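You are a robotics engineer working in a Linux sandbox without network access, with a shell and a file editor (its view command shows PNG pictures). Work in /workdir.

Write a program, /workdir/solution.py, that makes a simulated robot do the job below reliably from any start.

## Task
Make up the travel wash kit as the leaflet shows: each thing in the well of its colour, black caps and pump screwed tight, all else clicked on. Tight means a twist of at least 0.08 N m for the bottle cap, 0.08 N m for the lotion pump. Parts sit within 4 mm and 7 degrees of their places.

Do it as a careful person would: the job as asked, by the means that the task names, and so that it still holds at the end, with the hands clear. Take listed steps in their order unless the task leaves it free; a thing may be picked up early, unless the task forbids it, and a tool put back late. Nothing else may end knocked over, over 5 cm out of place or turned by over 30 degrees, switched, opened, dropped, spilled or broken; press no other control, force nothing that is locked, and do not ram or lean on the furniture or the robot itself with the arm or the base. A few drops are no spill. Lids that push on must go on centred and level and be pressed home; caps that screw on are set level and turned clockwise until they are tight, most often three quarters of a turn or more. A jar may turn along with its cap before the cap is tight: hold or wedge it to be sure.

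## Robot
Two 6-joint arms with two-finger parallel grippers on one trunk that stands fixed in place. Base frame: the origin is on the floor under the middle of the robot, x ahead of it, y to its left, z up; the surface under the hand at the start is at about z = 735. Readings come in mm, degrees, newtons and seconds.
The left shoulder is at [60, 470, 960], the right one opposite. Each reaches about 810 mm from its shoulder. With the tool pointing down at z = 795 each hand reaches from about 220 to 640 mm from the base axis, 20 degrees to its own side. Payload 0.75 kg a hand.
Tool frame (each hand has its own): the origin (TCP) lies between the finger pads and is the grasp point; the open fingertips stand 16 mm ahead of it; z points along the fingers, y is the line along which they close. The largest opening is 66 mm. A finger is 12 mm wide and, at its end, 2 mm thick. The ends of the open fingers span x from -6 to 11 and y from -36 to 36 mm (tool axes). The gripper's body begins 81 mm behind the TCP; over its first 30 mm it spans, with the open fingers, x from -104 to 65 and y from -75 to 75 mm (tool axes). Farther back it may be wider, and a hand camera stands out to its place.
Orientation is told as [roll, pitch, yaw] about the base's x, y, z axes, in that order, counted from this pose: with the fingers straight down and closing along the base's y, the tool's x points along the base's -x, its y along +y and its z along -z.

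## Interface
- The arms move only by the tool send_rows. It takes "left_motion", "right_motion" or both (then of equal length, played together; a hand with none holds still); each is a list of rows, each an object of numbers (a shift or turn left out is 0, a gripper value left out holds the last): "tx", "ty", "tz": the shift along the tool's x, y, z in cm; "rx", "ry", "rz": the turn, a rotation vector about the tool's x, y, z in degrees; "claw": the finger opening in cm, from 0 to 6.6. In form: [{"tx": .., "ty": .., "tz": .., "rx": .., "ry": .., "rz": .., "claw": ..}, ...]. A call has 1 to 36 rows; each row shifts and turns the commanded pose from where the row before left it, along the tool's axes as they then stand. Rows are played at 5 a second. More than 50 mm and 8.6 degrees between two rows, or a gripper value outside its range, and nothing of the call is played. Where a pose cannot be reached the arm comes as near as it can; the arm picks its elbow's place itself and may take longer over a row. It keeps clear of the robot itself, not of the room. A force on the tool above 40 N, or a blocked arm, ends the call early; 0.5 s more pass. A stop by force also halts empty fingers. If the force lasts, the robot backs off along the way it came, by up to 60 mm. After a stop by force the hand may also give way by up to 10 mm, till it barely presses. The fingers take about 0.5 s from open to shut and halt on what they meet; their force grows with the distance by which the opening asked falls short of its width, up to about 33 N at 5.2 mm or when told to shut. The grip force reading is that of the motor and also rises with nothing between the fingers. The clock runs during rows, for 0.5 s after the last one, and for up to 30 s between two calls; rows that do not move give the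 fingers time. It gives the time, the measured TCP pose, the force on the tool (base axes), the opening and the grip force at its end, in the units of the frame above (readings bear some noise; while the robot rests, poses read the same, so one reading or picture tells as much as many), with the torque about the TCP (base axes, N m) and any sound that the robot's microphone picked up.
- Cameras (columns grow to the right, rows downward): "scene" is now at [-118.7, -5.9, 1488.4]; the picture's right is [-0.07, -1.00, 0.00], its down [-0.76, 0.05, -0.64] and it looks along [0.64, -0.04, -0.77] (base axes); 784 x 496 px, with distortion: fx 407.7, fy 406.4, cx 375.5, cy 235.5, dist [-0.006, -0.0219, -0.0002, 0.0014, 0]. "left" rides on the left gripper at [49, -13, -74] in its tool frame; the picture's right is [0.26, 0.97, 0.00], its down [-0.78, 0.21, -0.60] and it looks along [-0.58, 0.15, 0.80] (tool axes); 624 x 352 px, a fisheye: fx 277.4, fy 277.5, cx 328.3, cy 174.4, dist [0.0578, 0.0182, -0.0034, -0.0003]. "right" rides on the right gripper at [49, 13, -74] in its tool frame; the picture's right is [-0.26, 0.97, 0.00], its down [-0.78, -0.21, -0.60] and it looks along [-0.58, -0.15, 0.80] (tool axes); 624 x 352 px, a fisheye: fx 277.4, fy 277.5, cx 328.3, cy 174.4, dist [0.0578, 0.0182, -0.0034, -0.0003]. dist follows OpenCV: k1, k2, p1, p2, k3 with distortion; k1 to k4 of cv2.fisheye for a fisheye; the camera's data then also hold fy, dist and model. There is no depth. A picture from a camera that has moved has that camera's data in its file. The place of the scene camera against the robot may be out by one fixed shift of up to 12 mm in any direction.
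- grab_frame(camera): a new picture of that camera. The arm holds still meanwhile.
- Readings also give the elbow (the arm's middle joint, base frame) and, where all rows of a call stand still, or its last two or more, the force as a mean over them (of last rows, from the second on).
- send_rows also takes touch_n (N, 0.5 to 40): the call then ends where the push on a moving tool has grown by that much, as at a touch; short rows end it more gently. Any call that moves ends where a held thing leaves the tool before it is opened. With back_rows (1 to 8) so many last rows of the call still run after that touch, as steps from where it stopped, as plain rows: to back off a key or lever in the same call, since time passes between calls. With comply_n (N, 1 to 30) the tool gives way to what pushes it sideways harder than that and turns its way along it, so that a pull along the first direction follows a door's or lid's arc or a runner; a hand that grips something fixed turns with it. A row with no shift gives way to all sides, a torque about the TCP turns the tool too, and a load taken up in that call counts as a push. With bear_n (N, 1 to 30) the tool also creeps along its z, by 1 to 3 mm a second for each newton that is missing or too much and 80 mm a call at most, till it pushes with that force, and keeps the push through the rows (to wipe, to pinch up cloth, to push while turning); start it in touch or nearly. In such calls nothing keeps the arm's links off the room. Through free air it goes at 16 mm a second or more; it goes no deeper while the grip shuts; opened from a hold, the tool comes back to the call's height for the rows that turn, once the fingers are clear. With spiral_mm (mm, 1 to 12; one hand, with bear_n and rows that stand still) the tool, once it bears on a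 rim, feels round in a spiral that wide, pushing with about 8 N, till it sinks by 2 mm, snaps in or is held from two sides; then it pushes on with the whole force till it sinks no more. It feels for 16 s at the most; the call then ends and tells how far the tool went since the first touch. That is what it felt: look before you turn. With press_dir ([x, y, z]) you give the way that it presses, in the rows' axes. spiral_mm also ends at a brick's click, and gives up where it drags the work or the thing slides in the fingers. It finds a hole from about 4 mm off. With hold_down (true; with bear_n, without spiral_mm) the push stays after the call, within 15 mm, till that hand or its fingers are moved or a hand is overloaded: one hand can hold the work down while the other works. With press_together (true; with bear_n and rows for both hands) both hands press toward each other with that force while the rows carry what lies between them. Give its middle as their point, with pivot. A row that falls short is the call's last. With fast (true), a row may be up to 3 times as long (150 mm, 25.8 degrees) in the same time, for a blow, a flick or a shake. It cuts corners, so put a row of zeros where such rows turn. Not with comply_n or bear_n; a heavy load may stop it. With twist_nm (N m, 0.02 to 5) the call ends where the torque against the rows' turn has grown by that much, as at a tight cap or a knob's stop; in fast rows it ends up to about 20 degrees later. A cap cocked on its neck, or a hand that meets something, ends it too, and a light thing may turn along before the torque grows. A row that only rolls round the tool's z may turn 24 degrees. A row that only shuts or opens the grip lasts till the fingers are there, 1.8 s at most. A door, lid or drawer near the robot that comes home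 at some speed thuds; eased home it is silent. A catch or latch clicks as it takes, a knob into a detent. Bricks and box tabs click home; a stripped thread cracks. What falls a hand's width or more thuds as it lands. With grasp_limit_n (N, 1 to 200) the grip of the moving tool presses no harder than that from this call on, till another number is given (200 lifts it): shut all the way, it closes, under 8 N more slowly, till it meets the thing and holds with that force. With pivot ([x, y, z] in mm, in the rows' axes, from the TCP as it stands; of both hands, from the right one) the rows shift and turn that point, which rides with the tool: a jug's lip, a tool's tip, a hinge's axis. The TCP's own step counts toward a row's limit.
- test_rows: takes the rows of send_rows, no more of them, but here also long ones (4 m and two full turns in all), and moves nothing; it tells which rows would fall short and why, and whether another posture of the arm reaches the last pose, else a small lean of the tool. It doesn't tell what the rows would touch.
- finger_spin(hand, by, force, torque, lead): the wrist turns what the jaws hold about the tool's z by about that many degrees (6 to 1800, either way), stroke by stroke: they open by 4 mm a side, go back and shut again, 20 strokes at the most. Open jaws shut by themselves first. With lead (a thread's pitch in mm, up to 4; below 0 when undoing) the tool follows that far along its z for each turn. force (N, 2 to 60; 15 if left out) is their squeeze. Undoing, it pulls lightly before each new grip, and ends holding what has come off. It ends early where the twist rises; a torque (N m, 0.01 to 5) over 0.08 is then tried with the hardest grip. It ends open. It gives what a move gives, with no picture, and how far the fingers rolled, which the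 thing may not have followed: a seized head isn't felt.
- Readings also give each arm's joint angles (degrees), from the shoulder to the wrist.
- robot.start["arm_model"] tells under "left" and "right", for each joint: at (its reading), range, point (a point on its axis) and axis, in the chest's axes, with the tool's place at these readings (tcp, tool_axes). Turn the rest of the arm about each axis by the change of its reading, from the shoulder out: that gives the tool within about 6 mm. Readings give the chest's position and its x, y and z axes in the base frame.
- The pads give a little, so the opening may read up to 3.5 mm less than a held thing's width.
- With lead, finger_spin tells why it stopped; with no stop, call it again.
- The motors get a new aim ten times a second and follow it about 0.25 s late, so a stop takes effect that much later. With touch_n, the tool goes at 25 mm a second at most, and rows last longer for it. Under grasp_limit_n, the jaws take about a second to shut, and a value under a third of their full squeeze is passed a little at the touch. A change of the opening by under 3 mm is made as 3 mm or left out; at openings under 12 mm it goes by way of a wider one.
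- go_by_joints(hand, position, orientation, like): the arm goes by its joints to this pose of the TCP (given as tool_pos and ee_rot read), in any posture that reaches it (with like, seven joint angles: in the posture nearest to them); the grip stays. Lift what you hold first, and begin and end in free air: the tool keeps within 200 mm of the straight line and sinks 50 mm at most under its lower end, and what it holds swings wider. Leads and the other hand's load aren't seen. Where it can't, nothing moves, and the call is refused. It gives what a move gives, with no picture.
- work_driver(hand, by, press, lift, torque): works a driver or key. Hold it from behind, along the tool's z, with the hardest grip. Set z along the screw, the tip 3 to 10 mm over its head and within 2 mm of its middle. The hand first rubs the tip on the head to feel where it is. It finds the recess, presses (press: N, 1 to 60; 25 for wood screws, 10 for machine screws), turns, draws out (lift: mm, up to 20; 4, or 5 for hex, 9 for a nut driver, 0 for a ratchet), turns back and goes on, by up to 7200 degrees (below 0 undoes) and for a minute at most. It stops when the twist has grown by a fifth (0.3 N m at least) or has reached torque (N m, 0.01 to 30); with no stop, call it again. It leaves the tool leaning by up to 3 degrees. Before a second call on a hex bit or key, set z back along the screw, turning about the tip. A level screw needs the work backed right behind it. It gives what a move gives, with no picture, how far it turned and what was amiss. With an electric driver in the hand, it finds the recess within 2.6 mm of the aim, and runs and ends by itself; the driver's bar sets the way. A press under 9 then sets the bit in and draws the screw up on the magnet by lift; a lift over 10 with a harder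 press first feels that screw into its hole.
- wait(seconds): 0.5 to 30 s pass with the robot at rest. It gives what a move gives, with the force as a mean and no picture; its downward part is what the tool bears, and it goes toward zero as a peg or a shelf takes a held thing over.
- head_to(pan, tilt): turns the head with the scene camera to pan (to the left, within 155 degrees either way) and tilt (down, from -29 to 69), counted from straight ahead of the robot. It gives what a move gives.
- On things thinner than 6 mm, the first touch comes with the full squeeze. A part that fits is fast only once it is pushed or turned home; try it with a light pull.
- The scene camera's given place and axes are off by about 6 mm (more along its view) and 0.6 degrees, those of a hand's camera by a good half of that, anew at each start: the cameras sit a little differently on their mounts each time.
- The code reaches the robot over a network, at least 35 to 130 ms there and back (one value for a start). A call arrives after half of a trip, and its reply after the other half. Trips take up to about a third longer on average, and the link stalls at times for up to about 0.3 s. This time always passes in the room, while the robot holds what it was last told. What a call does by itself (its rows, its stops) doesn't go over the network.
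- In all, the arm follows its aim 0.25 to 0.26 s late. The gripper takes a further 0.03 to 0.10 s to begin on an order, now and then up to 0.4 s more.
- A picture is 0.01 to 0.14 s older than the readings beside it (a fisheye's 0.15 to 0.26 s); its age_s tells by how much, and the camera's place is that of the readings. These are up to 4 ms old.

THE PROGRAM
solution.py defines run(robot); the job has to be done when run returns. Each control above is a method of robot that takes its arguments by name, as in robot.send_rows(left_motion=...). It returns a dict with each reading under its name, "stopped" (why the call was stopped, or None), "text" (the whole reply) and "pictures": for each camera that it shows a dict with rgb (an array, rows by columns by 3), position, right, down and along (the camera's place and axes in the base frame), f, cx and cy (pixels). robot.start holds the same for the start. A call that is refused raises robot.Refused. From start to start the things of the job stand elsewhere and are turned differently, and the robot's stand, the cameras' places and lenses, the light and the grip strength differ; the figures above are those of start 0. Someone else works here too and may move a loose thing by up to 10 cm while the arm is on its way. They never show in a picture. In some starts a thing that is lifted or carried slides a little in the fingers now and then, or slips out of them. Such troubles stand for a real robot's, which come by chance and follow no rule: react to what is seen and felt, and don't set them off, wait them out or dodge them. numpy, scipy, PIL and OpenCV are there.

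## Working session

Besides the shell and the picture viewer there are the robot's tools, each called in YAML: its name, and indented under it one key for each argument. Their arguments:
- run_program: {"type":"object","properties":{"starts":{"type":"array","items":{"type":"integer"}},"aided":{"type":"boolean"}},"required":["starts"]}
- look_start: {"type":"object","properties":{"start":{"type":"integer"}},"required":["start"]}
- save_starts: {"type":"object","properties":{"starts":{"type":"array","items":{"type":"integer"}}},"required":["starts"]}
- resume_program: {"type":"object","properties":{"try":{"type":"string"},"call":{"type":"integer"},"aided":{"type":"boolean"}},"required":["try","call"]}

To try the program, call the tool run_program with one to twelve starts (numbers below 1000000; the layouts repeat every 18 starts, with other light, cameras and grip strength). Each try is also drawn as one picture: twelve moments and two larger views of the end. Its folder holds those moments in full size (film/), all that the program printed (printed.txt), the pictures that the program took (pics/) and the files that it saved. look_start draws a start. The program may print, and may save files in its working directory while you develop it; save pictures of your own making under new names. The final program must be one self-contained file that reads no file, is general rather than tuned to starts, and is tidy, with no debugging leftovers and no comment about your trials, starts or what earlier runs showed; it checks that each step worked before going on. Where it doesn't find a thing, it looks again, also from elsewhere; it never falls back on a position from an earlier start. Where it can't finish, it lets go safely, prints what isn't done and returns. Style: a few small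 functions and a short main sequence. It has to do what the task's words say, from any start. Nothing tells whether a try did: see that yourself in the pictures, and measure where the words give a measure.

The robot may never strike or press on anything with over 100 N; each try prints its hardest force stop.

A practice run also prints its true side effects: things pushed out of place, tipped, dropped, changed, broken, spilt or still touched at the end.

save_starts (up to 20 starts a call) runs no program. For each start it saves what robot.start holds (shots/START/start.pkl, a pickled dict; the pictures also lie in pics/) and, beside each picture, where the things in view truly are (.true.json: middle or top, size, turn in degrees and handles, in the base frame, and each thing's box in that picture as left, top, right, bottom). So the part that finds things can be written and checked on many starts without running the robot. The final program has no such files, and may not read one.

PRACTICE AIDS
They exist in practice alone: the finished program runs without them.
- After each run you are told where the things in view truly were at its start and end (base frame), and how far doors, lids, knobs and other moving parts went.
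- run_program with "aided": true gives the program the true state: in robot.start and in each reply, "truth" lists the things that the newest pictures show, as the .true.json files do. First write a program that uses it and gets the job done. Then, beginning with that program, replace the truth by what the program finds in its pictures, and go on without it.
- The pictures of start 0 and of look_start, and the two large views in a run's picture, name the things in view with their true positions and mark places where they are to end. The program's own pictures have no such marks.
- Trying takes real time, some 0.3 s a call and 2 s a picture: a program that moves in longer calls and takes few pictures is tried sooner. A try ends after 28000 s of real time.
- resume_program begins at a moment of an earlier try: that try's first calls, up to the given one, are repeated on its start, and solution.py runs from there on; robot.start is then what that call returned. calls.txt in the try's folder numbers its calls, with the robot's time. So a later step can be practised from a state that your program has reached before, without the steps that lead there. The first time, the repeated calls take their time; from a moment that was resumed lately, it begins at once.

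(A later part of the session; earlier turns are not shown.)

View /workdir/tmp/m.png

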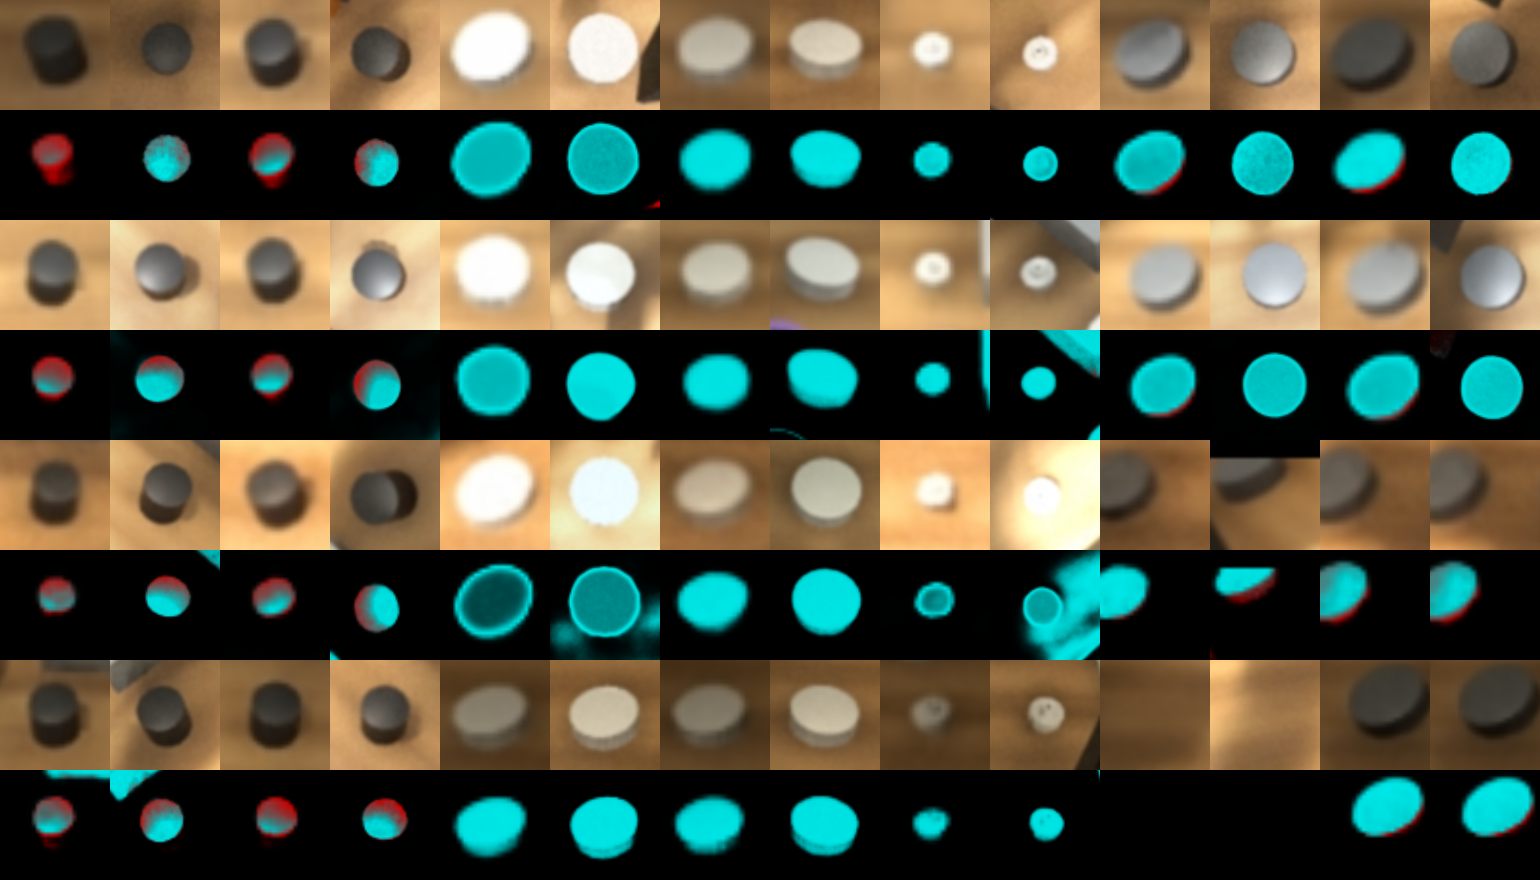

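```bash
cd /workdir && wc -l src/*.py dev/*.py
```

```text
   139 src/a_geometry.py
   199 src/b_view.py
    70 src/c_caddy.py
    35 src/d_hand.py
    67 src/e_solid.py
    62 src/f_things.py
   112 src/f_tsearch.py
   154 src/g_arm.py
    67 src/h_room.py
    68 src/i_calib.py
   124 src/j_plan.py
    71 src/k_bench.py
   190 src/l_skills.py
    14 dev/a1.py
    15 dev/a2.py
    70 dev/a3.py
    33 dev/a4.py
    15 dev/a5.py
    12 dev/a6.py
    13 dev/a7.py
    35 dev/a8.py
    17 dev/a9.py
    18 dev/b1.py
    31 dev/b2.py
    45 dev/b3.py
    15 dev/b4.py
    49 dev/base0.py
     5 dev/build.py
    24 dev/c1.py
    11 dev/c2.py
    71 dev/c3.py
    10 dev/c4.py
    20 dev/c5.py
     3 dev/c6.py
    20 dev/cam0.py
     8 dev/d1.py
     8 dev/d2.py
    18 dev/d3.py
    13 dev/d4.py
     6 dev/d5.py
    25 dev/e1.py
    40 dev/e2.py
    57 dev/e3.py
    10 dev/f1.py
    47 dev/fit0.py
    29 dev/g1.py
    24 dev/kin0.py
    43 dev/lib.py
    20 dev/mont.py
     8 dev/om.py
    19 dev/prep.py
   103 dev/x0.py
    32 dev/x1.py
    36 dev/x2.py
    19 dev/x3.py
    22 dev/x4.py
    13 dev/x5.py
    20 dev/x6.py
    44 dev/x7.py
    28 dev/x8.py
  2596 total
```

```bash
cd /workdir && cat src/a_geometry.py src/b_view.py src/c_caddy.py
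```

```text
"""Makes up the travel wash kit in the order of its leaflet.

Lengths are in mm, angles in degrees, forces in N; poses are 4 x 4 matrices in the base frame.
"""
import copy
import functools
import itertools
from dataclasses import dataclass, replace

import cv2
import numpy as np
from scipy.optimize import least_squares
from scipy.spatial.transform import Rotation

TABLE_Z = 735.0
X, Y, Z = np.eye(3)


# ---------------------------------------------------------------- poses

def pose(p=(0, 0, 0), R=np.eye(3)):
    T = np.eye(4)
    T[:3, :3], T[:3, 3] = R, p
    return T


def turn(axis, angle):
    x, y, z = axis
    K = np.array([[0, -z, y], [z, 0, -x], [-y, x, 0]])
    a = np.radians(angle)
    return np.eye(3) + np.sin(a) * K + (1 - np.cos(a)) * K @ K


def from_rotvec(v):
    angle = np.linalg.norm(v)
    return turn(v / angle, angle) if angle > 1e-9 else np.eye(3)


def to_rotvec(R):
    return np.degrees(Rotation.from_matrix(R).as_rotvec())


def inverse(T):
    return pose(-T[:3, :3].T @ T[:3, 3], T[:3, :3].T)


def apply(T, points):
    return np.asarray(points, float) @ T[:3, :3].T + T[:3, 3]


def shifted(T, by):
    return pose(T[:3, 3] + by, T[:3, :3])


def nudged(T, step):
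    """T shifted by step[:3] and turned about its own origin by step[3:], both in its own axes."""
    return T @ pose(step[:3], from_rotvec(np.asarray(step[3:6], float)))


def between(A, B, share):
    R = A[:3, :3] @ from_rotvec(to_rotvec(A[:3, :3].T @ B[:3, :3]) * share)
    return pose(A[:3, 3] + share * (B[:3, 3] - A[:3, 3]), R)


def unit(v):
    return v / (np.linalg.norm(v, axis=-1, keepdims=True) + 1e-12)


def heading(v):
    return np.degrees(np.arctan2(v[1], v[0]))


def tilt(T):
    return np.degrees(np.arccos(np.clip(T[2, 2], -1, 1)))


def gap(A, B):
    return np.linalg.norm(A[:3, 3] - B[:3, 3])


# ---------------------------------------------------------------- arm kinematics

SHOULDER = {"left": np.array([60.0, 470, 960]), "right": np.array([60.0, -470, 960])}
UPPER_ARM, FOREARM, HAND, ELBOW_SET = 305.85, 300.05, 199.65, 11.24
JOINT_LOW = np.array([-170, -100, 26, -168, -100, -170])
JOINT_HIGH = np.array([170, 66, 174, 168, 120, 170])
DOWN = np.diag([-1.0, 1, -1])


def hand_axes(yaw, lean=0.0):
    """Tool axes with the fingers leaning from straight down toward the heading yaw."""
    return turn(Z, yaw) @ turn(Y, -lean) @ DOWN


def chain(side, q):
    """The tool's pose, and a point on and the direction of each joint's axis."""
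    waist = turn(Z, q[0])
    elbow = SHOULDER[side] + waist @ turn(Y, q[1] + ELBOW_SET)[:, 2] * UPPER_ARM
    forearm = waist @ turn(Y, q[1] + q[2]) @ turn(Z, q[3])
    wrist = elbow + forearm[:, 2] * FOREARM
    R = forearm @ turn(Y, q[4]) @ turn(Z, q[5])
    points = np.array([SHOULDER[side], SHOULDER[side], elbow, wrist, wrist, wrist])
    axes = np.array([Z, waist[:, 1], waist[:, 1], forearm[:, 2], forearm[:, 1], R[:, 2]])
    return pose(wrist + R[:, 2] * HAND, R), points, axes


def forward(side, q):
    return chain(side, q)[0]


def backward(side, T, near=np.zeros(6)):
    """Joint angles for a tool pose, with the forearm's roll nearest to that in near; None if out of reach."""
    wrist = T[:3, 3] - T[:3, 2] * HAND - SHOULDER[side]
    d = np.linalg.norm(wrist)
    if not 60 < d < UPPER_ARM + FOREARM:
        return None
    slope = np.arccos(wrist[2] / d)
    upper = np.degrees(slope - np.arccos((UPPER_ARM ** 2 + d * d - FOREARM ** 2) / (2 * UPPER_ARM * d))) - ELBOW_SET
    fore = np.degrees(slope + np.arccos((FOREARM ** 2 + d * d - UPPER_ARM ** 2) / (2 * FOREARM * d)))
    M = (turn(Z, heading(wrist)) @ turn(Y, fore)).T @ T[:3, :3]
    bend = np.degrees(np.arccos(np.clip(M[2, 2], -1, 1)))
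    options = [np.array([heading(wrist), upper, fore - upper, heading(s * M[:2, 2]), s * bend,
                         heading([-s * M[2, 0], s * M[2, 1]])]) for s in (1, -1)]
    return min(options, key=lambda q: abs(q[3] - near[3]))


def joint_torques(side, q, force, at):
    """Torques (N m) that make the arm push with this force at this point."""
    _, points, axes = chain(side, q)
    return np.cross(axes, at - points) @ force / 1000


def weight_torques(side, q):
    """Torques (N m) of a kilogram in the middle of each link."""
    T, points, _ = chain(side, q)
    middles = (points[1:4] + [points[2], points[3], T[:3, 3]]) / 2
    return sum(joint_torques(side, q, -9.81 * Z, m) * (np.arange(6) < n) for m, n in zip(middles, (2, 3, 6)))


# ---------------------------------------------------------------- pictures

HUES = {  # toward red and toward yellow-green, against the caddy's grey
    "wood": (0.29, 0.19), "beige": (0.16, 0.2), "grey": (0.02, 0.02), "green": (-0.15, 0.33), "orange": (0.58, 0.3),
    "purple": (0.04, -0.32), "yellow": (0.48, 0.46), "blue": (-0.33, -0.28), "teal": (-0.5, 0.05), "pink": (0.41, -0.08),
    "lilac": (0.03, -0.18), "mint": (-0.25, 0.02)}


def picture_pose(picture):
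    axes = np.column_stack([picture["right"], picture["down"], picture["along"]])
    return pose(picture["position"], Rotation.from_matrix(axes).as_matrix())


class View:
    """A picture with its lens and the pose T of its camera."""

    def __init__(self, picture, grey=(1, 1, 1)):
        self.rgb = cv2.GaussianBlur(np.asarray(picture["rgb"], np.float32), (0, 0), 0.6)
        self.size = np.array(self.rgb.shape[1::-1])
        self.T = picture_pose(picture)
        self.focal = np.array([picture["f"], picture["fy"]])
        self.centre = np.array([picture["cx"], picture["cy"]])
        self.dist = np.array(picture["dist"], float)
        self.fisheye = picture["model"] == "fisheye"
        self.clear = np.ones(self.rgb.shape[:2], np.float32)
        self.grey = grey

    @property
    def eye(self):
        return self.T[:3, 3]

    def pixels(self, points):
        return self.project((points - self.eye) @ self.T[:3, :3])

    def project(self, local):
        k = self.dist
        if self.fisheye:
            r = np.hypot(local[..., 0], local[..., 1]) + 1e-9
            a = np.arctan2(r, local[..., 2])
            s = np.minimum(a * a, 2.5)
            xy = local[..., :2] * (a * (1 + s * (k[0] + s * (k[1] + s * (k[2] + s * k[3])))) / r)[..., None]
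        else:
            depth = np.maximum(local[..., 2], 1.0)
            x, y = local[..., 0] / depth, local[..., 1] / depth
            s = np.minimum(x * x + y * y, 2.0)
            grow = 1 + s * (k[0] + s * (k[1] + s * k[4]))
            xy = np.stack([x * grow + 2 * k[2] * x * y + k[3] * (s + 2 * x * x),
                           y * grow + 2 * k[3] * x * y + k[2] * (s + 2 * y * y)], -1)
        return xy * self.focal + self.centre

    def sees(self, points):
        return sample(self.clear, self.pixels(points)) > 0.99

    def likeness(self):
        """For each colour, a map of how much the pixels look like it."""
        rgb = (self.rgb / self.grey * np.mean(self.grey) + 6).astype(np.float32)
        r, g, b = cv2.split(rgb / rgb.max(2, keepdims=True))
        near = {name: np.exp(-((r - (g + b) / 2 - u) ** 2 + (0.866 * (g - b) - v) ** 2) / 0.015) for name, (u, v) in HUES.items()}
        total = sum(near.values()) + 1e-4
        maps = {name: value / total for name, value in near.items()}
        light, wood = rgb.mean(2), (maps["wood"] + maps["beige"]) * self.clear + 1e-6

        def around(image):
            return cv2.GaussianBlur(image, (0, 0), 9) + 0.1 * cv2.GaussianBlur(image, (0, 0), 30)

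        ratio = light * around(wood) / around(wood * light)
        return maps | {"white": maps["grey"] * np.clip(3 * ratio - 1.5, 0, 1), "black": maps["grey"] * np.clip(2.4 - 3 * ratio, 0, 1)}

    def paint(self, image, points, value):
        """Fills the convex hull of the points in an image."""
        uv = np.clip(self.pixels(points), -2000, 2000).astype(np.int32)
        cv2.fillConvexPoly(image, cv2.convexHull(uv), value)


def sample(image, uv):
    """Interpolated values at pixel positions of any shape; 0 outside the image."""
    flat = uv.reshape(-1, 2).astype(np.float32)
    padded = np.vstack([flat, np.zeros((512 - len(flat) % 512, 2), np.float32)]).reshape(-1, 512, 2)
    values = cv2.remap(image, padded, None, cv2.INTER_LINEAR).reshape(-1, *image.shape[2:])
    return values[:len(flat)].reshape(uv.shape[:-1] + image.shape[2:])


# ---------------------------------------------------------------- fitting a model's edges to a picture

def find_edges(view, edges, reach, likeness=None):
    """Looks across each edge (point, direction, outward normal) for the step in the picture.

    Returns where it lies, the normal in the picture, whether the place is in sight and whether a step
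    was found. With likeness, a map of the model's colour, only steps with that colour inside count.
    """
    points, along, outward = edges[:, 0], edges[:, 1], edges[:, 2]
    uv = view.pixels(points)
    tangent = unit(view.pixels(points + 0.2 * along) - uv)
    normal = tangent[:, ::-1] * [1, -1]
    normal *= np.where(np.sum(normal * (view.pixels(points + 0.2 * outward) - uv), 1) < 0, -1, 1)[:, None]
    offsets = np.arange(-reach - 2, reach + 2.01, 0.5)
    across = uv[:, None] + offsets[:, None] * normal[:, None]
    profile = sum(sample(view.rgb, across + k * tangent[:, None]) for k in (-1, 0, 1)) / 3
    step = np.linalg.norm(profile[:, 4:] - profile[:, :-4], axis=2)
    across, offsets = across[:, 2:-2], offsets[2:-2]
    peak = np.zeros(step.shape, bool)
    peak[:, 1:-1] = (step[:, 1:-1] >= step[:, 2:]) & (step[:, 1:-1] >= step[:, :-2]) & (step[:, 1:-1] > 5)
    score = peak * np.sqrt(step) * np.exp(-0.5 * (offsets / reach) ** 2) * (sample(view.clear, across) > 0.99)
    if likeness is not None:
        inside, outside = (sample(likeness, across + k * normal[:, None]) for k in (-2, 2))
        score *= (inside > 0.15) * (inside + np.maximum(inside - outside, 0))
    best = np.clip(score.argmax(1), 1, len(offsets) - 2)
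    a, b, c = (step[np.arange(len(best)), best + k] for k in (-1, 0, 1))
    offset = offsets[best] + np.clip(0.25 * (a - c) / np.minimum(a - 2 * b + c, -1e-6), -0.5, 0.5)
    in_sight = sample(view.clear, uv) > 0.99
    return uv + offset[:, None] * normal, normal, in_sight, in_sight & (score.max(1) > 0)


def unblocked(view, points, blockers):
    """Which of the points no other thing hides."""
    rays = points[:, None] + unit(view.eye - points)[:, None] * np.arange(1, 100, 4)[:, None]
    free = np.ones(len(points), bool)
    for thing in blockers:
        if len(points) and thing.distance(rays[::9, ::3]).min() < 25:
            free &= thing.distance(rays).min(1) > 1.5
    return free


def robust_fit(errors, spread, scale, start):
    """The parameters that bring errors(parameters) to zero, in spite of outliers, with a prior spread."""
    free = np.flatnonzero(spread)
    x = np.array(start, float)
    for k in range(8):
        r = errors(x)
        if k % 4 == 0:
            J = np.column_stack([(errors(x + 0.01 * np.eye(len(x))[i]) - r) / 0.01 for i in free])
        weight = 1 / (1 + (r / scale) ** 2) / max(scale, 0.7) ** 2
        prior = np.asarray(spread, float)[free] ** -2
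        x[free] -= np.linalg.solve(J.T @ (J * weight[:, None]) + np.diag(prior), J.T @ (r * weight) + prior * x[free])
    return x


def fit(views, outline, prior, spread, reaches=(6, 4, 3, 2), colour=None, blockers=(), start=None):
    """The pose at which outline(eye) lies on the pictures' edges, and the share and number of points found.

    spread tells how far the pose may be from prior along and about its own axes; 0 holds it. Edges may
    seem to lie a little farther out than they do, and earlier pictures a little off the last one.
    """
    step = np.eye(4) if start is None else inverse(prior) @ start
    x = np.r_[step[:3, 3], to_rotvec(step[:3, :3]), np.zeros(1 + 2 * len(views))]
    spread = np.r_[spread, 0.5, [0.4] * (2 * len(views) - 2), 0, 0]
    x, share, count = x * (spread > 0), 0.0, 0
    for reach in reaches:
        T, matches, in_sight = nudged(prior, x), [], 0
        for k, view in enumerate(views):
            edges = outline(apply(inverse(T), view.eye))
            edges = edges[unblocked(view, apply(T, edges[:, 0]), blockers)]
            if len(edges):
                likeness = view.likeness[colour] if colour else None
                uv, normal, seen, found = find_edges(view, placed(T, edges), reach, likeness)
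                matches.append((view, edges[found, 0], uv[found], normal[found], 7 + 2 * k))
                in_sight += seen.sum()
        if sum(len(m[1]) for m in matches) < 8:
            return prior, 0.0, 0

        def errors(x):
            T = nudged(prior, x)
            return np.concatenate([np.sum((view.pixels(apply(T, points)) + x[k:k + 2] - uv) * normal, 1) + x[6]
                                   for view, points, uv, normal, k in matches])

        x = robust_fit(errors, spread, reach / 5, x)
        count = np.sum(np.abs(errors(x)) < 1.0)
        share = count / in_sight
    fit.grow = x[6]  #DBG
    return nudged(prior, x), share, count


def best_fit(fits):
    return max(fits, key=lambda found: found[1] * found[2] / (found[2] + 10))


def placed(T, edges):
    moved = edges @ T[:3, :3].T
    moved[:, 0] += T[:3, 3]
    return moved


def line_edges(a, b, outward, step=4.0):
    n = max(2, round(np.linalg.norm(b - a) / step) + 1)
    return np.array([[a + s * (b - a), unit(b - a), outward] for s in np.linspace(0, 1, n)])


def rectangle_edges(centre, half, corner, axes=(X, Y)):
    sides = [(s * half[i] * axes[i] + centre, (half[1 - i] - corner) * axes[1 - i], s * axes[i])
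             for i in (0, 1) for s in (1, -1)]
    return np.vstack([line_edges(middle - run, middle + run, out) for middle, run, out in sides])


def circle_edges(centre, radius, n=24):
    out = np.array([turn(Z, 360 * k / n)[:, 0] for k in range(n)])
    return np.stack([centre + radius * out, np.cross(Z, out), out], 1)


# ---------------------------------------------------------------- the caddy
# Its frame lies in the middle of its top: x to the right, y away from the robot.

CADDY_HALF, CADDY_HEIGHT = np.array([115.0, 65.0]), 32.0
WELLS = {  # colour: x, y, half width, y of its colour bar, the bar's colour against the caddy's grey
    "green": (-66, 34, 17.55, 6.25, (0.45, 0.9, 0.45)), "orange": (0, 34, 17.55, 6.25, (1.4, 0.8, 0.4)),
    "purple": (66, 34, 17.55, 6.25, (0.8, 0.5, 1.0)), "yellow": (-80, -29, 19.5, -56.7, (1.4, 1.15, 0.45)),
    "blue": (-24, -29, 19.5, -56.7, (0.35, 0.5, 1.0)), "teal": (32, -29, 10.4, -56.7, (0.3, 0.9, 0.85)),
    "pink": (82, -29, 10.4, -56.7, (1.4, 0.7, 0.85))}


def caddy_edges():
    edges = [rectangle_edges(0 * X, CADDY_HALF, 3)]
    for x, y, half, bar_y, _ in WELLS.values():
        middle = np.array([x, y, 0.0])
        edges.append(rectangle_edges(middle, (half, half), 5) if y > 0 else circle_edges(middle, half))
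        edges.append(rectangle_edges(np.array([x, bar_y, 0.0]), (11.9, 3.4), 2.5))
    return np.vstack(edges)


CADDY_EDGES = caddy_edges()


def plane_grid(half, step):
    x, y = np.meshgrid(np.arange(-half[0], half[0] + 0.1, step), np.arange(-half[1], half[1] + 0.1, step))
    return np.stack([x, y, 0 * x], -1)


def caddy_picture(grid):
    x, y = grid[..., 0], grid[..., 1]
    picture = np.ones(grid.shape, np.float32)
    for wx, wy, half, bar_y, colour in WELLS.values():
        picture[(np.maximum(abs(x - wx), abs(y - wy)) if wy > 0 else np.hypot(x - wx, y - wy)) < half] = 0.45
        picture[(abs(x - wx) < 12) & (abs(y - bar_y) < 3.5)] = colour
    return picture


def details(picture):
    """What is left of a picture without its brightness, its colour cast and its broad shadows."""
    log = np.log(picture + 0.15 * np.median(picture) + 1e-3).astype(np.float32)
    fine = cv2.GaussianBlur(log, (0, 0), 1.0) - cv2.GaussianBlur(log, (0, 0), 5.0)
    return np.clip(2 * fine - fine.mean(2, keepdims=True), -0.4, 0.4)


def search_caddy(view, around, margin, yaws, scales):
    """The caddy's rough pose, from matching its top against the picture seen from above."""
    model = details(caddy_picture(plane_grid(CADDY_HALF, 2.0)))
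    grid = plane_grid(CADDY_HALF + margin, 2.0)
    best = (-1.0, around)
    for yaw, scale in itertools.product(yaws, scales):
        T = pose(view.eye + (around[:3, 3] - view.eye) * scale, around[:3, :3] @ turn(Z, yaw))
        uv = view.pixels(apply(T, grid))
        seen = cv2.erode(sample(view.clear, uv), np.ones((5, 5)))[..., None]
        match = cv2.matchTemplate(details(sample(view.rgb, uv)) * seen, model, cv2.TM_CCORR)
        _, score, _, (column, row) = cv2.minMaxLoc(match)
        if score > best[0]:
            best = (score, T @ pose(np.r_[2.0 * np.array([column, row]) - margin, 0]))
    return best[1]


def fit_caddy(view, guess, spread=(8, 8, 8, 5, 5, 5), reaches=(6, 4, 3, 2), blockers=()):
    return fit([view], lambda eye: CADDY_EDGES, guess, spread, reaches, blockers=blockers)




def caddy_grey(view, caddy):
    """The colour that the camera gives to the caddy's grey top."""
    points = apply(caddy, plane_grid(CADDY_HALF - 5, 4.0))
    return np.median(sample(view.rgb, view.pixels(points))[view.sees(points)], 0)
```

```bash
cd /workdir && cat src/d_hand.py src/e_solid.py src/f_things.py src/f_tsearch.py
```

```text
# ---------------------------------------------------------------- the fingers
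# Given for the finger on the tool's +y side, with y counted from its gripping face.

FINGERTIP = np.array([4.0, 0, 12])  # the point of the tool's frame at which things are held
FINGER_PIECES = [
    [(-1, 0, 17.3), (8.9, 0, 17.3), (8.9, 1.6, 17.3), (-1, 1.6, 17.3), (-19.2, 5, -35), (14.5, 5, -35),
     (19.8, 24, -35), (-12, 24, -35)],
    [(-19.2, 5, -35), (-25, 7, -54), (-22, 8, -60), (-12, 30, -60), (15, 5, -33), (20, 25, -34), (20, 8, -80),
     (20, 34, -80), (-5, 8, -80)],
    [(x, y, z) for x, z in ((14, -33), (21, -37), (25, -44), (25.5, -51), (22.5, -58), (14, -60)) for y in (5.5, 32)]]


def finger_points(points, width, side):
    return (np.array(points, float) + [0, width / 2, 0]) * [1, side, 1]


def finger_edges(width):
    lines = [((-2.0, 0.19, 14), (-19.13, 4.95, -35), -X), ((9.5, 2.86, 14), (16.56, 17.59, -20.3), X),
             ((1.5, 0, 17.15), (6.5, 0, 17.25), Z)]
    return np.vstack([line_edges(*finger_points([a, b], width, side), out, 2.5)
                      for a, b, out in lines for side in (1, -1)])


def hide_fingers(view, tool, width):
    """Marks what the fingers and the rim of the fisheye hide."""
    hidden = np.zeros(view.rgb.shape[:2], np.uint8)
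    for piece, side in itertools.product(FINGER_PIECES, (1, -1)):
        corners = apply(tool, finger_points(piece, width, side))
        view.paint(hidden, np.linspace(corners[:, None], corners[None], 5).reshape(-1, 3), 1)
    rows, columns = np.indices(hidden.shape)
    hidden[np.hypot(columns - view.centre[0], rows - view.centre[1]) > 1.09 * view.focal[0]] = 1
    hidden[[0, -1]] = hidden[:, [0, -1]] = 1
    view.clear = 1 - cv2.dilate(hidden, np.ones((5, 5))).astype(np.float32)


# ---------------------------------------------------------------- shapes

class Solid:
    """A stack of rings (z, half width[, corner radius[, half depth, shift along y]]) with a bore (radius, floor z)."""

    def __init__(self, *rings, bore=None):
        self.rings = np.array([(*r, *(r[1], r[1], 0)[len(r) - 2:]) for r in rings], float)
        self.bore = bore
        self.low, self.high = self.rings[[0, -1], 0]
        self.radius = self.rings[:, 1].max()
        inner = [(self.high, *[bore[0]] * 3, 0), (bore[1], *[bore[0]] * 3, 0)] if bore else []
        rings = np.array([(self.low, 0, 0, 0, 0), *self.rings, *inner, (bore[1] if bore else self.high, 0, 0, 0, 0)])
        z, half, corner, depth, shift = rings.T[..., None]
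        a = np.radians(np.arange(3.75, 360, 7.5))
        x = (half - corner) * np.sign(np.cos(a)) + corner * np.cos(a)
        y = (depth - corner) * np.sign(np.sin(a)) + corner * np.sin(a) + shift
        self.corners = V = np.stack([x, y, z + 0 * x], -1)
        W = np.roll(V, -1, 1)
        N = unit(np.cross(W[1:] - V[:-1], V[1:] - W[:-1]))
        around = np.stack([V[1:-1], W[1:-1], N[:-1], N[1:]], 2)
        upward = np.stack([V[1:], V[:-1], np.roll(N, 1, 1), N], 2)
        self.edges = np.vstack([around.reshape(-1, 4, 3), upward.reshape(-1, 4, 3)])

    def distance(self, points):
        """Roughly how far points lie outside; below 0 inside."""
        z = points[..., 2]
        levels = self.rings[:, 0] + 1e-4 * np.arange(len(self.rings))
        half, corner, depth, shift = (np.interp(z, levels, column) for column in self.rings.T[1:])
        dx, dy = abs(points[..., 0]) - half + corner, abs(points[..., 1] - shift) - depth + corner
        side = np.hypot(np.maximum(dx, 0), np.maximum(dy, 0)) + np.minimum(np.maximum(dx, dy), 0) - corner
        end = np.maximum(self.low - z, z - self.high)
        return np.where((side > 0) & (end > 0), np.hypot(side, end), np.maximum(side, end))

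    def outline(self, eye):
        """The contours and sharp rims in sight from eye, as points, directions and outward normals."""
        a, b, n, m = self.edges.swapaxes(0, 1)
        facing = np.sum(n * (eye - a), 1) > 0, np.sum(m * (eye - a), 1) > 0
        convex = np.sum(np.cross(m, n) * (b - a), 1) > 0
        rim = facing[0] & facing[1] & (np.sum(n * m, 1) < 0.2) & convex
        a, b, n, m = self.edges[(facing[0] != facing[1]) | rim].swapaxes(0, 1)
        counts = np.ceil(np.linalg.norm(b - a, axis=1) / 2.5).astype(int)
        index = np.repeat(np.arange(len(a)), counts)
        share = (np.arange(len(index)) - (np.cumsum(counts) - counts)[index] + 0.5) / counts[index]
        edges = np.stack([a[index] + share[:, None] * (b - a)[index], unit(b - a)[index], unit(n + m)[index]], 1)
        rays = edges[:, :1] + unit(eye - edges[:, :1]) * np.geomspace(0.8, 70, 22)[:, None]
        return edges[(self.distance(rays) > -0.25).all(1)]

    def hull(self):
        return self.corners[1:len(self.rings) + 1, ::4].reshape(-1, 3)


def cylinder(radius, height):
    return Solid((0, radius), (height, radius))


def box(half_x, half_y, low, high):
    return Solid((low, half_x, 0.5, half_y), (high, half_x, 0.5, half_y))


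def bottle(neck):
    return Solid((0, 14.5, 2), (0.7, 16.2, 3.4), (2.5, 16.9, 4.2), (62, 16.9, 4.2), (64.8, 15.8, 3.2), (66, 13, 1),
                 (66, neck), (77.3, neck), (78, neck - 0.7), bore=(7.1, 60))


def jar(radius, shoulder, neck, height, bore):
    return Solid((0, radius - 1), (1, radius), (shoulder - 0.7, radius), (shoulder, radius - 0.7), (shoulder, neck),
                 (height - 0.7, neck), (height, neck - 0.7), bore=(bore, 5))
# ---------------------------------------------------------------- the things of the kit
# A thing's frame lies at the bottom of its axis as it stands in the finished kit.

@dataclass(eq=False)
class Thing:
    name: str
    shape: Solid
    colour: str = ""
    width: float = 0.0      # between the fingers
    grip_from: float = 0.0  # the lowest height on it that the fingertips may have
    base: "Thing" = None    # what it goes on; None for a well
    level: float = 0.0      # its height on that when it is home
    fixing: str = "well"    # well, click or screw
    meets: float = 0.0      # how far above its seat the close fit begins
    rests: float = 0.0      # how far above its seat it comes to rest before it is pressed or turned
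    square: bool = False
    T: np.ndarray = None
    done: bool = False

    @property
    def middle(self):
        return apply(self.T, Z * (self.shape.low + self.shape.high) / 2)

    @property
    def lies(self):
        return tilt(self.T) > 45

    def rests_on(self, other):
        return self.base is not None and (self.base is other or self.base.rests_on(other))

    def distance(self, points):
        return self.shape.distance(apply(inverse(self.T), points))


NOZZLE = Solid((0, 6.2), (7.6, 7.1), (7.6, 9.5), (11.9, 9.5), (11.9, 3.6), (17, 2))
PUMP = Solid((-43, 1), (-42, 2), (0, 2), (0, 15.5), (16.3, 15.5), (16.3, 12.2), (20.6, 12.2), (20.6, 7), (37, 7))
POT = jar(19, 23, 16.3, 31, 13.4)
HEAD = Solid((-14, 2.6), (-13, 3.4), (0, 3.4), (0, 6.5), (7, 6.5), (15, 3.4), (15, 2.6), (34, 2.6),
             (34, 4.4, 1, 5.2, -2.2), (56, 4.4, 1, 5.2, -2.2))
LEAFLET = Solid((0, 213, 0.5, 98, 96), (259, 213, 0.5, 4, 151))
STAND, HEAD_IN_STAND = box(55, 23, 0, 53), pose([29, 0, 53])


def kit():
    """The things in the order of the leaflet's steps."""
    def in_well(name, shape, colour, width, grip_from, depth, square=False):
        return Thing(name, shape, colour, width, grip_from, level=-depth, meets=depth, square=square)

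    shampoo = in_well("shampoo bottle", bottle(10.4), "green", 34, 44, 26, True)
    conditioner = in_well("conditioner bottle", bottle(10.4), "orange", 34, 44, 26, True)
    lotion = in_well("lotion bottle", bottle(12.2), "purple", 34, 44, 26, True)
    pots = [in_well("day cream pot", POT, "yellow", 33, 24, 16), in_well("night cream pot", POT, "blue", 33, 24, 16)]
    handle = in_well("toothbrush handle", jar(10, 63, 8.2, 71, 4), "teal", 20, 45, 26)
    balm = in_well("lip balm", cylinder(10, 62), "pink", 20, 45, 26)
    pump = Thing("lotion pump", PUMP, "white", 31, 3, lotion, 66, "screw", 12, 7)
    return [shampoo, conditioner, lotion,
            *(Thing("bottle nozzle", NOZZLE, "white", 19, 8, b, 70.2, "click", 7.8, 7.5) for b in (shampoo, conditioner)), pump,
            *(Thing("bottle cap", cylinder(14, 25), "black", 28, 10, b, 66, "screw", 16.5, 7) for b in (shampoo, conditioner)),
            Thing("pump cover", cylinder(15.5, 24), "lilac", 31, 10, pump, 16.3, "click", 4.3, 4.3), *pots, handle, balm,
            *(Thing("pot lid", cylinder(19.5, 11), "white", 39, 3, pot, 23, "click", 8, 8) for pot in pots),
            Thing("toothbrush head", HEAD, "white", 13, 1.5, handle, 71, "click", 14, 14),
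            Thing("brush cover", Solid((0, 11), (64, 11)), "mint", 22, 30, handle, 63, "click", 8, 8)]
# ---------------------------------------------------------------- finding things on the table

CELL = 4.0
TABLE = plane_grid((300, 540), CELL) + [500, 50, 0]


def resting_poses(thing, lying):
    """The ways in which the thing may rest with its middle over the origin."""
    shape = thing.shape
    if lying:
        return [pose((TABLE_Z + shape.radius) * Z, turn(Z, yaw) @ turn(Y, 90)) @ pose(-Z * (shape.low + shape.high) / 2)
                for yaw in range(0, 360, 15)]
    return [pose(TABLE_Z * Z + Z * HEAD_IN_STAND[2, 3] * (shape is HEAD))]


def table_slice(view, z, known):
    """The pixels of the table's cells at the height z, and whether they are in sight past the known things."""
    uv = view.pixels(TABLE + z * Z)
    seen = sample(view.clear, uv)
    for thing in known:
        points = apply(thing.T, thing.shape.hull())
        if points[:, 2].max() > z:
            heights = np.clip(points[:, 2:], z, view.eye[2] - 30)
            shadow = view.eye + (points - view.eye) * (view.eye[2] - z) / (view.eye[2] - heights)
            cv2.fillConvexPoly(seen, cv2.convexHull(((shadow - TABLE[0, 0])[:, :2] / CELL + 0.5).astype(np.int32)), 0)
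    return uv, seen


def match_maps(thing, poses, views, known):
    """For each pose and cell: how much of the thing's colour lies inside its shape and how little round it."""
    T, near = poses[0], plane_grid((52, 52), CELL)
    levels = [T[2, 3]] if tilt(T) > 45 else T[2, 3] + thing.shape.high * np.array([0.15, 0.5, 0.8])
    total, weight = np.zeros((2, len(poses), *TABLE.shape[:2]), np.float32)
    for view, z in itertools.product(views, levels):
        uv, seen = table_slice(view, z, known)
        colour = sample(view.likeness[thing.colour], uv) * seen
        sharp = np.minimum(1.5 * view.focal[0] / np.linalg.norm(TABLE + z * Z - view.eye, axis=2), 1)
        for k, T in enumerate(poses):
            distance = thing.shape.distance(apply(inverse(T), near + z * Z))
            inside, ring = (w / w.sum() for w in (np.clip(0.5 - distance / CELL, 0, 1), 1.0 * (abs(distance - 7) < 4)))
            (a, a_seen), (b, b_seen) = ([cv2.filter2D(m, -1, w) for m in (colour, seen)] for w in (inside, ring))
            total[k] += sharp * a_seen * cv2.dilate(a - a_seen * b / (b_seen + 0.01), np.ones((3, 3)))
            weight[k] += sharp * a_seen ** 2
    return total / (weight + 0.15 * len(levels))


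def candidates(thing, poses, views, known, n):
    """The n poses that match best, some way apart, and how well they do."""
    maps = match_maps(thing, poses, views, known)
    best = cv2.GaussianBlur(maps.max(0), (0, 0), 0.8)
    while n and best.max() > 0.12:
        cell = np.unravel_index(best.argmax(), best.shape)
        T, match = shifted(poses[maps[:, cell[0], cell[1]].argmax()], TABLE[cell]), best[cell]
        best[np.linalg.norm(TABLE - TABLE[cell], axis=2) < 25] = 0
        if clearance(apply(T, thing.shape.hull()), known) > -8:
            n -= 1
            yield T, match


def table_spread(thing, T):
    """How far a loose thing may be from the pose T; it stays as level as it is."""
    if tilt(T) > 45:
        return (8, 8, 8, 6, 6, 0) if abs(T[2, 0]) < 0.9 else (1.5, 8, 8, 8, 1, 0)
    return (8, 8, 1.5, 1, 1, 20) if thing.shape is HEAD else (8, 8, 1.5, 0.3, 0.3, 12 * thing.square)


def outline_match(thing, T, views, known):
    """The pose near T that fits the edges in the best of the views, and how well it does."""
    fits = [(T, 0.0, 0)]
    points = apply(T, thing.shape.hull())
    for view in sorted(views, key=lambda v: np.linalg.norm(v.eye - T[:3, 3]) / v.focal[0] / (v.sees(points).mean() ** 3 + 1e-3))[:3]:
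        for yaw in range(0, 360 if thing.shape is HEAD else 90 if thing.square else 1, 23):
            fits.append(fit([view], thing.shape.outline, spun(T, yaw), table_spread(thing, T), (8, 5, 3, 2), thing.colour, known))
    return best_fit(fits)


def labels_along_y(thing, T, views):
    """T turned so that a bottle's labels are on its y faces."""
    def plainness(T):
        values = [0.5]
        for view, side in itertools.product(views, (1, -1)):
            face = apply(T, [(x, side * 17, z) for x in (-6, 0, 6) for z in (20, 30, 40)])
            if unit(view.eye - face[4]) @ T[:3, 1] * side > 0.25:
                values += list(sample(view.likeness[thing.colour], view.pixels(face))[view.sees(face)])
        return np.mean(values)

    return min((T, spun(T, 90)), key=plainness)


def search(thing, views, known, lying=False):
    """Where the views show the thing on the table, apart from the known things; None if nowhere."""
    found = [(match + share * count / (count + 10), T, match, share, count)
             for rough, match in candidates(thing, resting_poses(thing, lying), views, known, 4)
             for T, share, count in [outline_match(thing, rough, views, known)]]
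    search.found = sorted(found, key=lambda f: -f[0])  #DBG
    score, T = max(found, key=lambda f: f[0], default=(0, None))[:2]
    return None if score < 0.9 else labels_along_y(thing, T, views) if thing.square else T


def search_leaflets(view, caddy):
    """This kit's leaflet behind the caddy, the one to the left of it, and the wall behind both."""
    board, best = np.pad(np.full((60, 84), 1 / 60 / 84, np.float32), 3, constant_values=-1 / 900), (-np.inf,)
    paper = view.likeness["grey"] * np.minimum(view.rgb.mean(2) / np.mean(view.grey), 1)
    for x in caddy[0, 3] + np.arange(55, 170, 4):
        sheet = apply(pose([x, 0, TABLE_Z], turn(Y, -60)), plane_grid((162.5, 1100), 5.0) + 150 * X).swapaxes(0, 1)
        match = cv2.matchTemplate(sample(paper, view.pixels(sheet)), board, cv2.TM_CCORR)[0]
        y = 5.0 * np.arange(len(match)) - 877.5
        own = (match * (abs(y - caddy[1, 3]) < 200)).argmax()
        best = max(best, (match[own], x, y[own], y[(match - (y < y[own] + 430)).argmax()]))
    _, x, *ys = best
    return [*(Thing("leaflet", LEAFLET, T=pose([x, y, TABLE_Z], turn(Z, -90))) for y in ys),
            Thing("wall", box(100, 2000, 0, 2000), T=pose([x + 295, 0, 0]))]
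```

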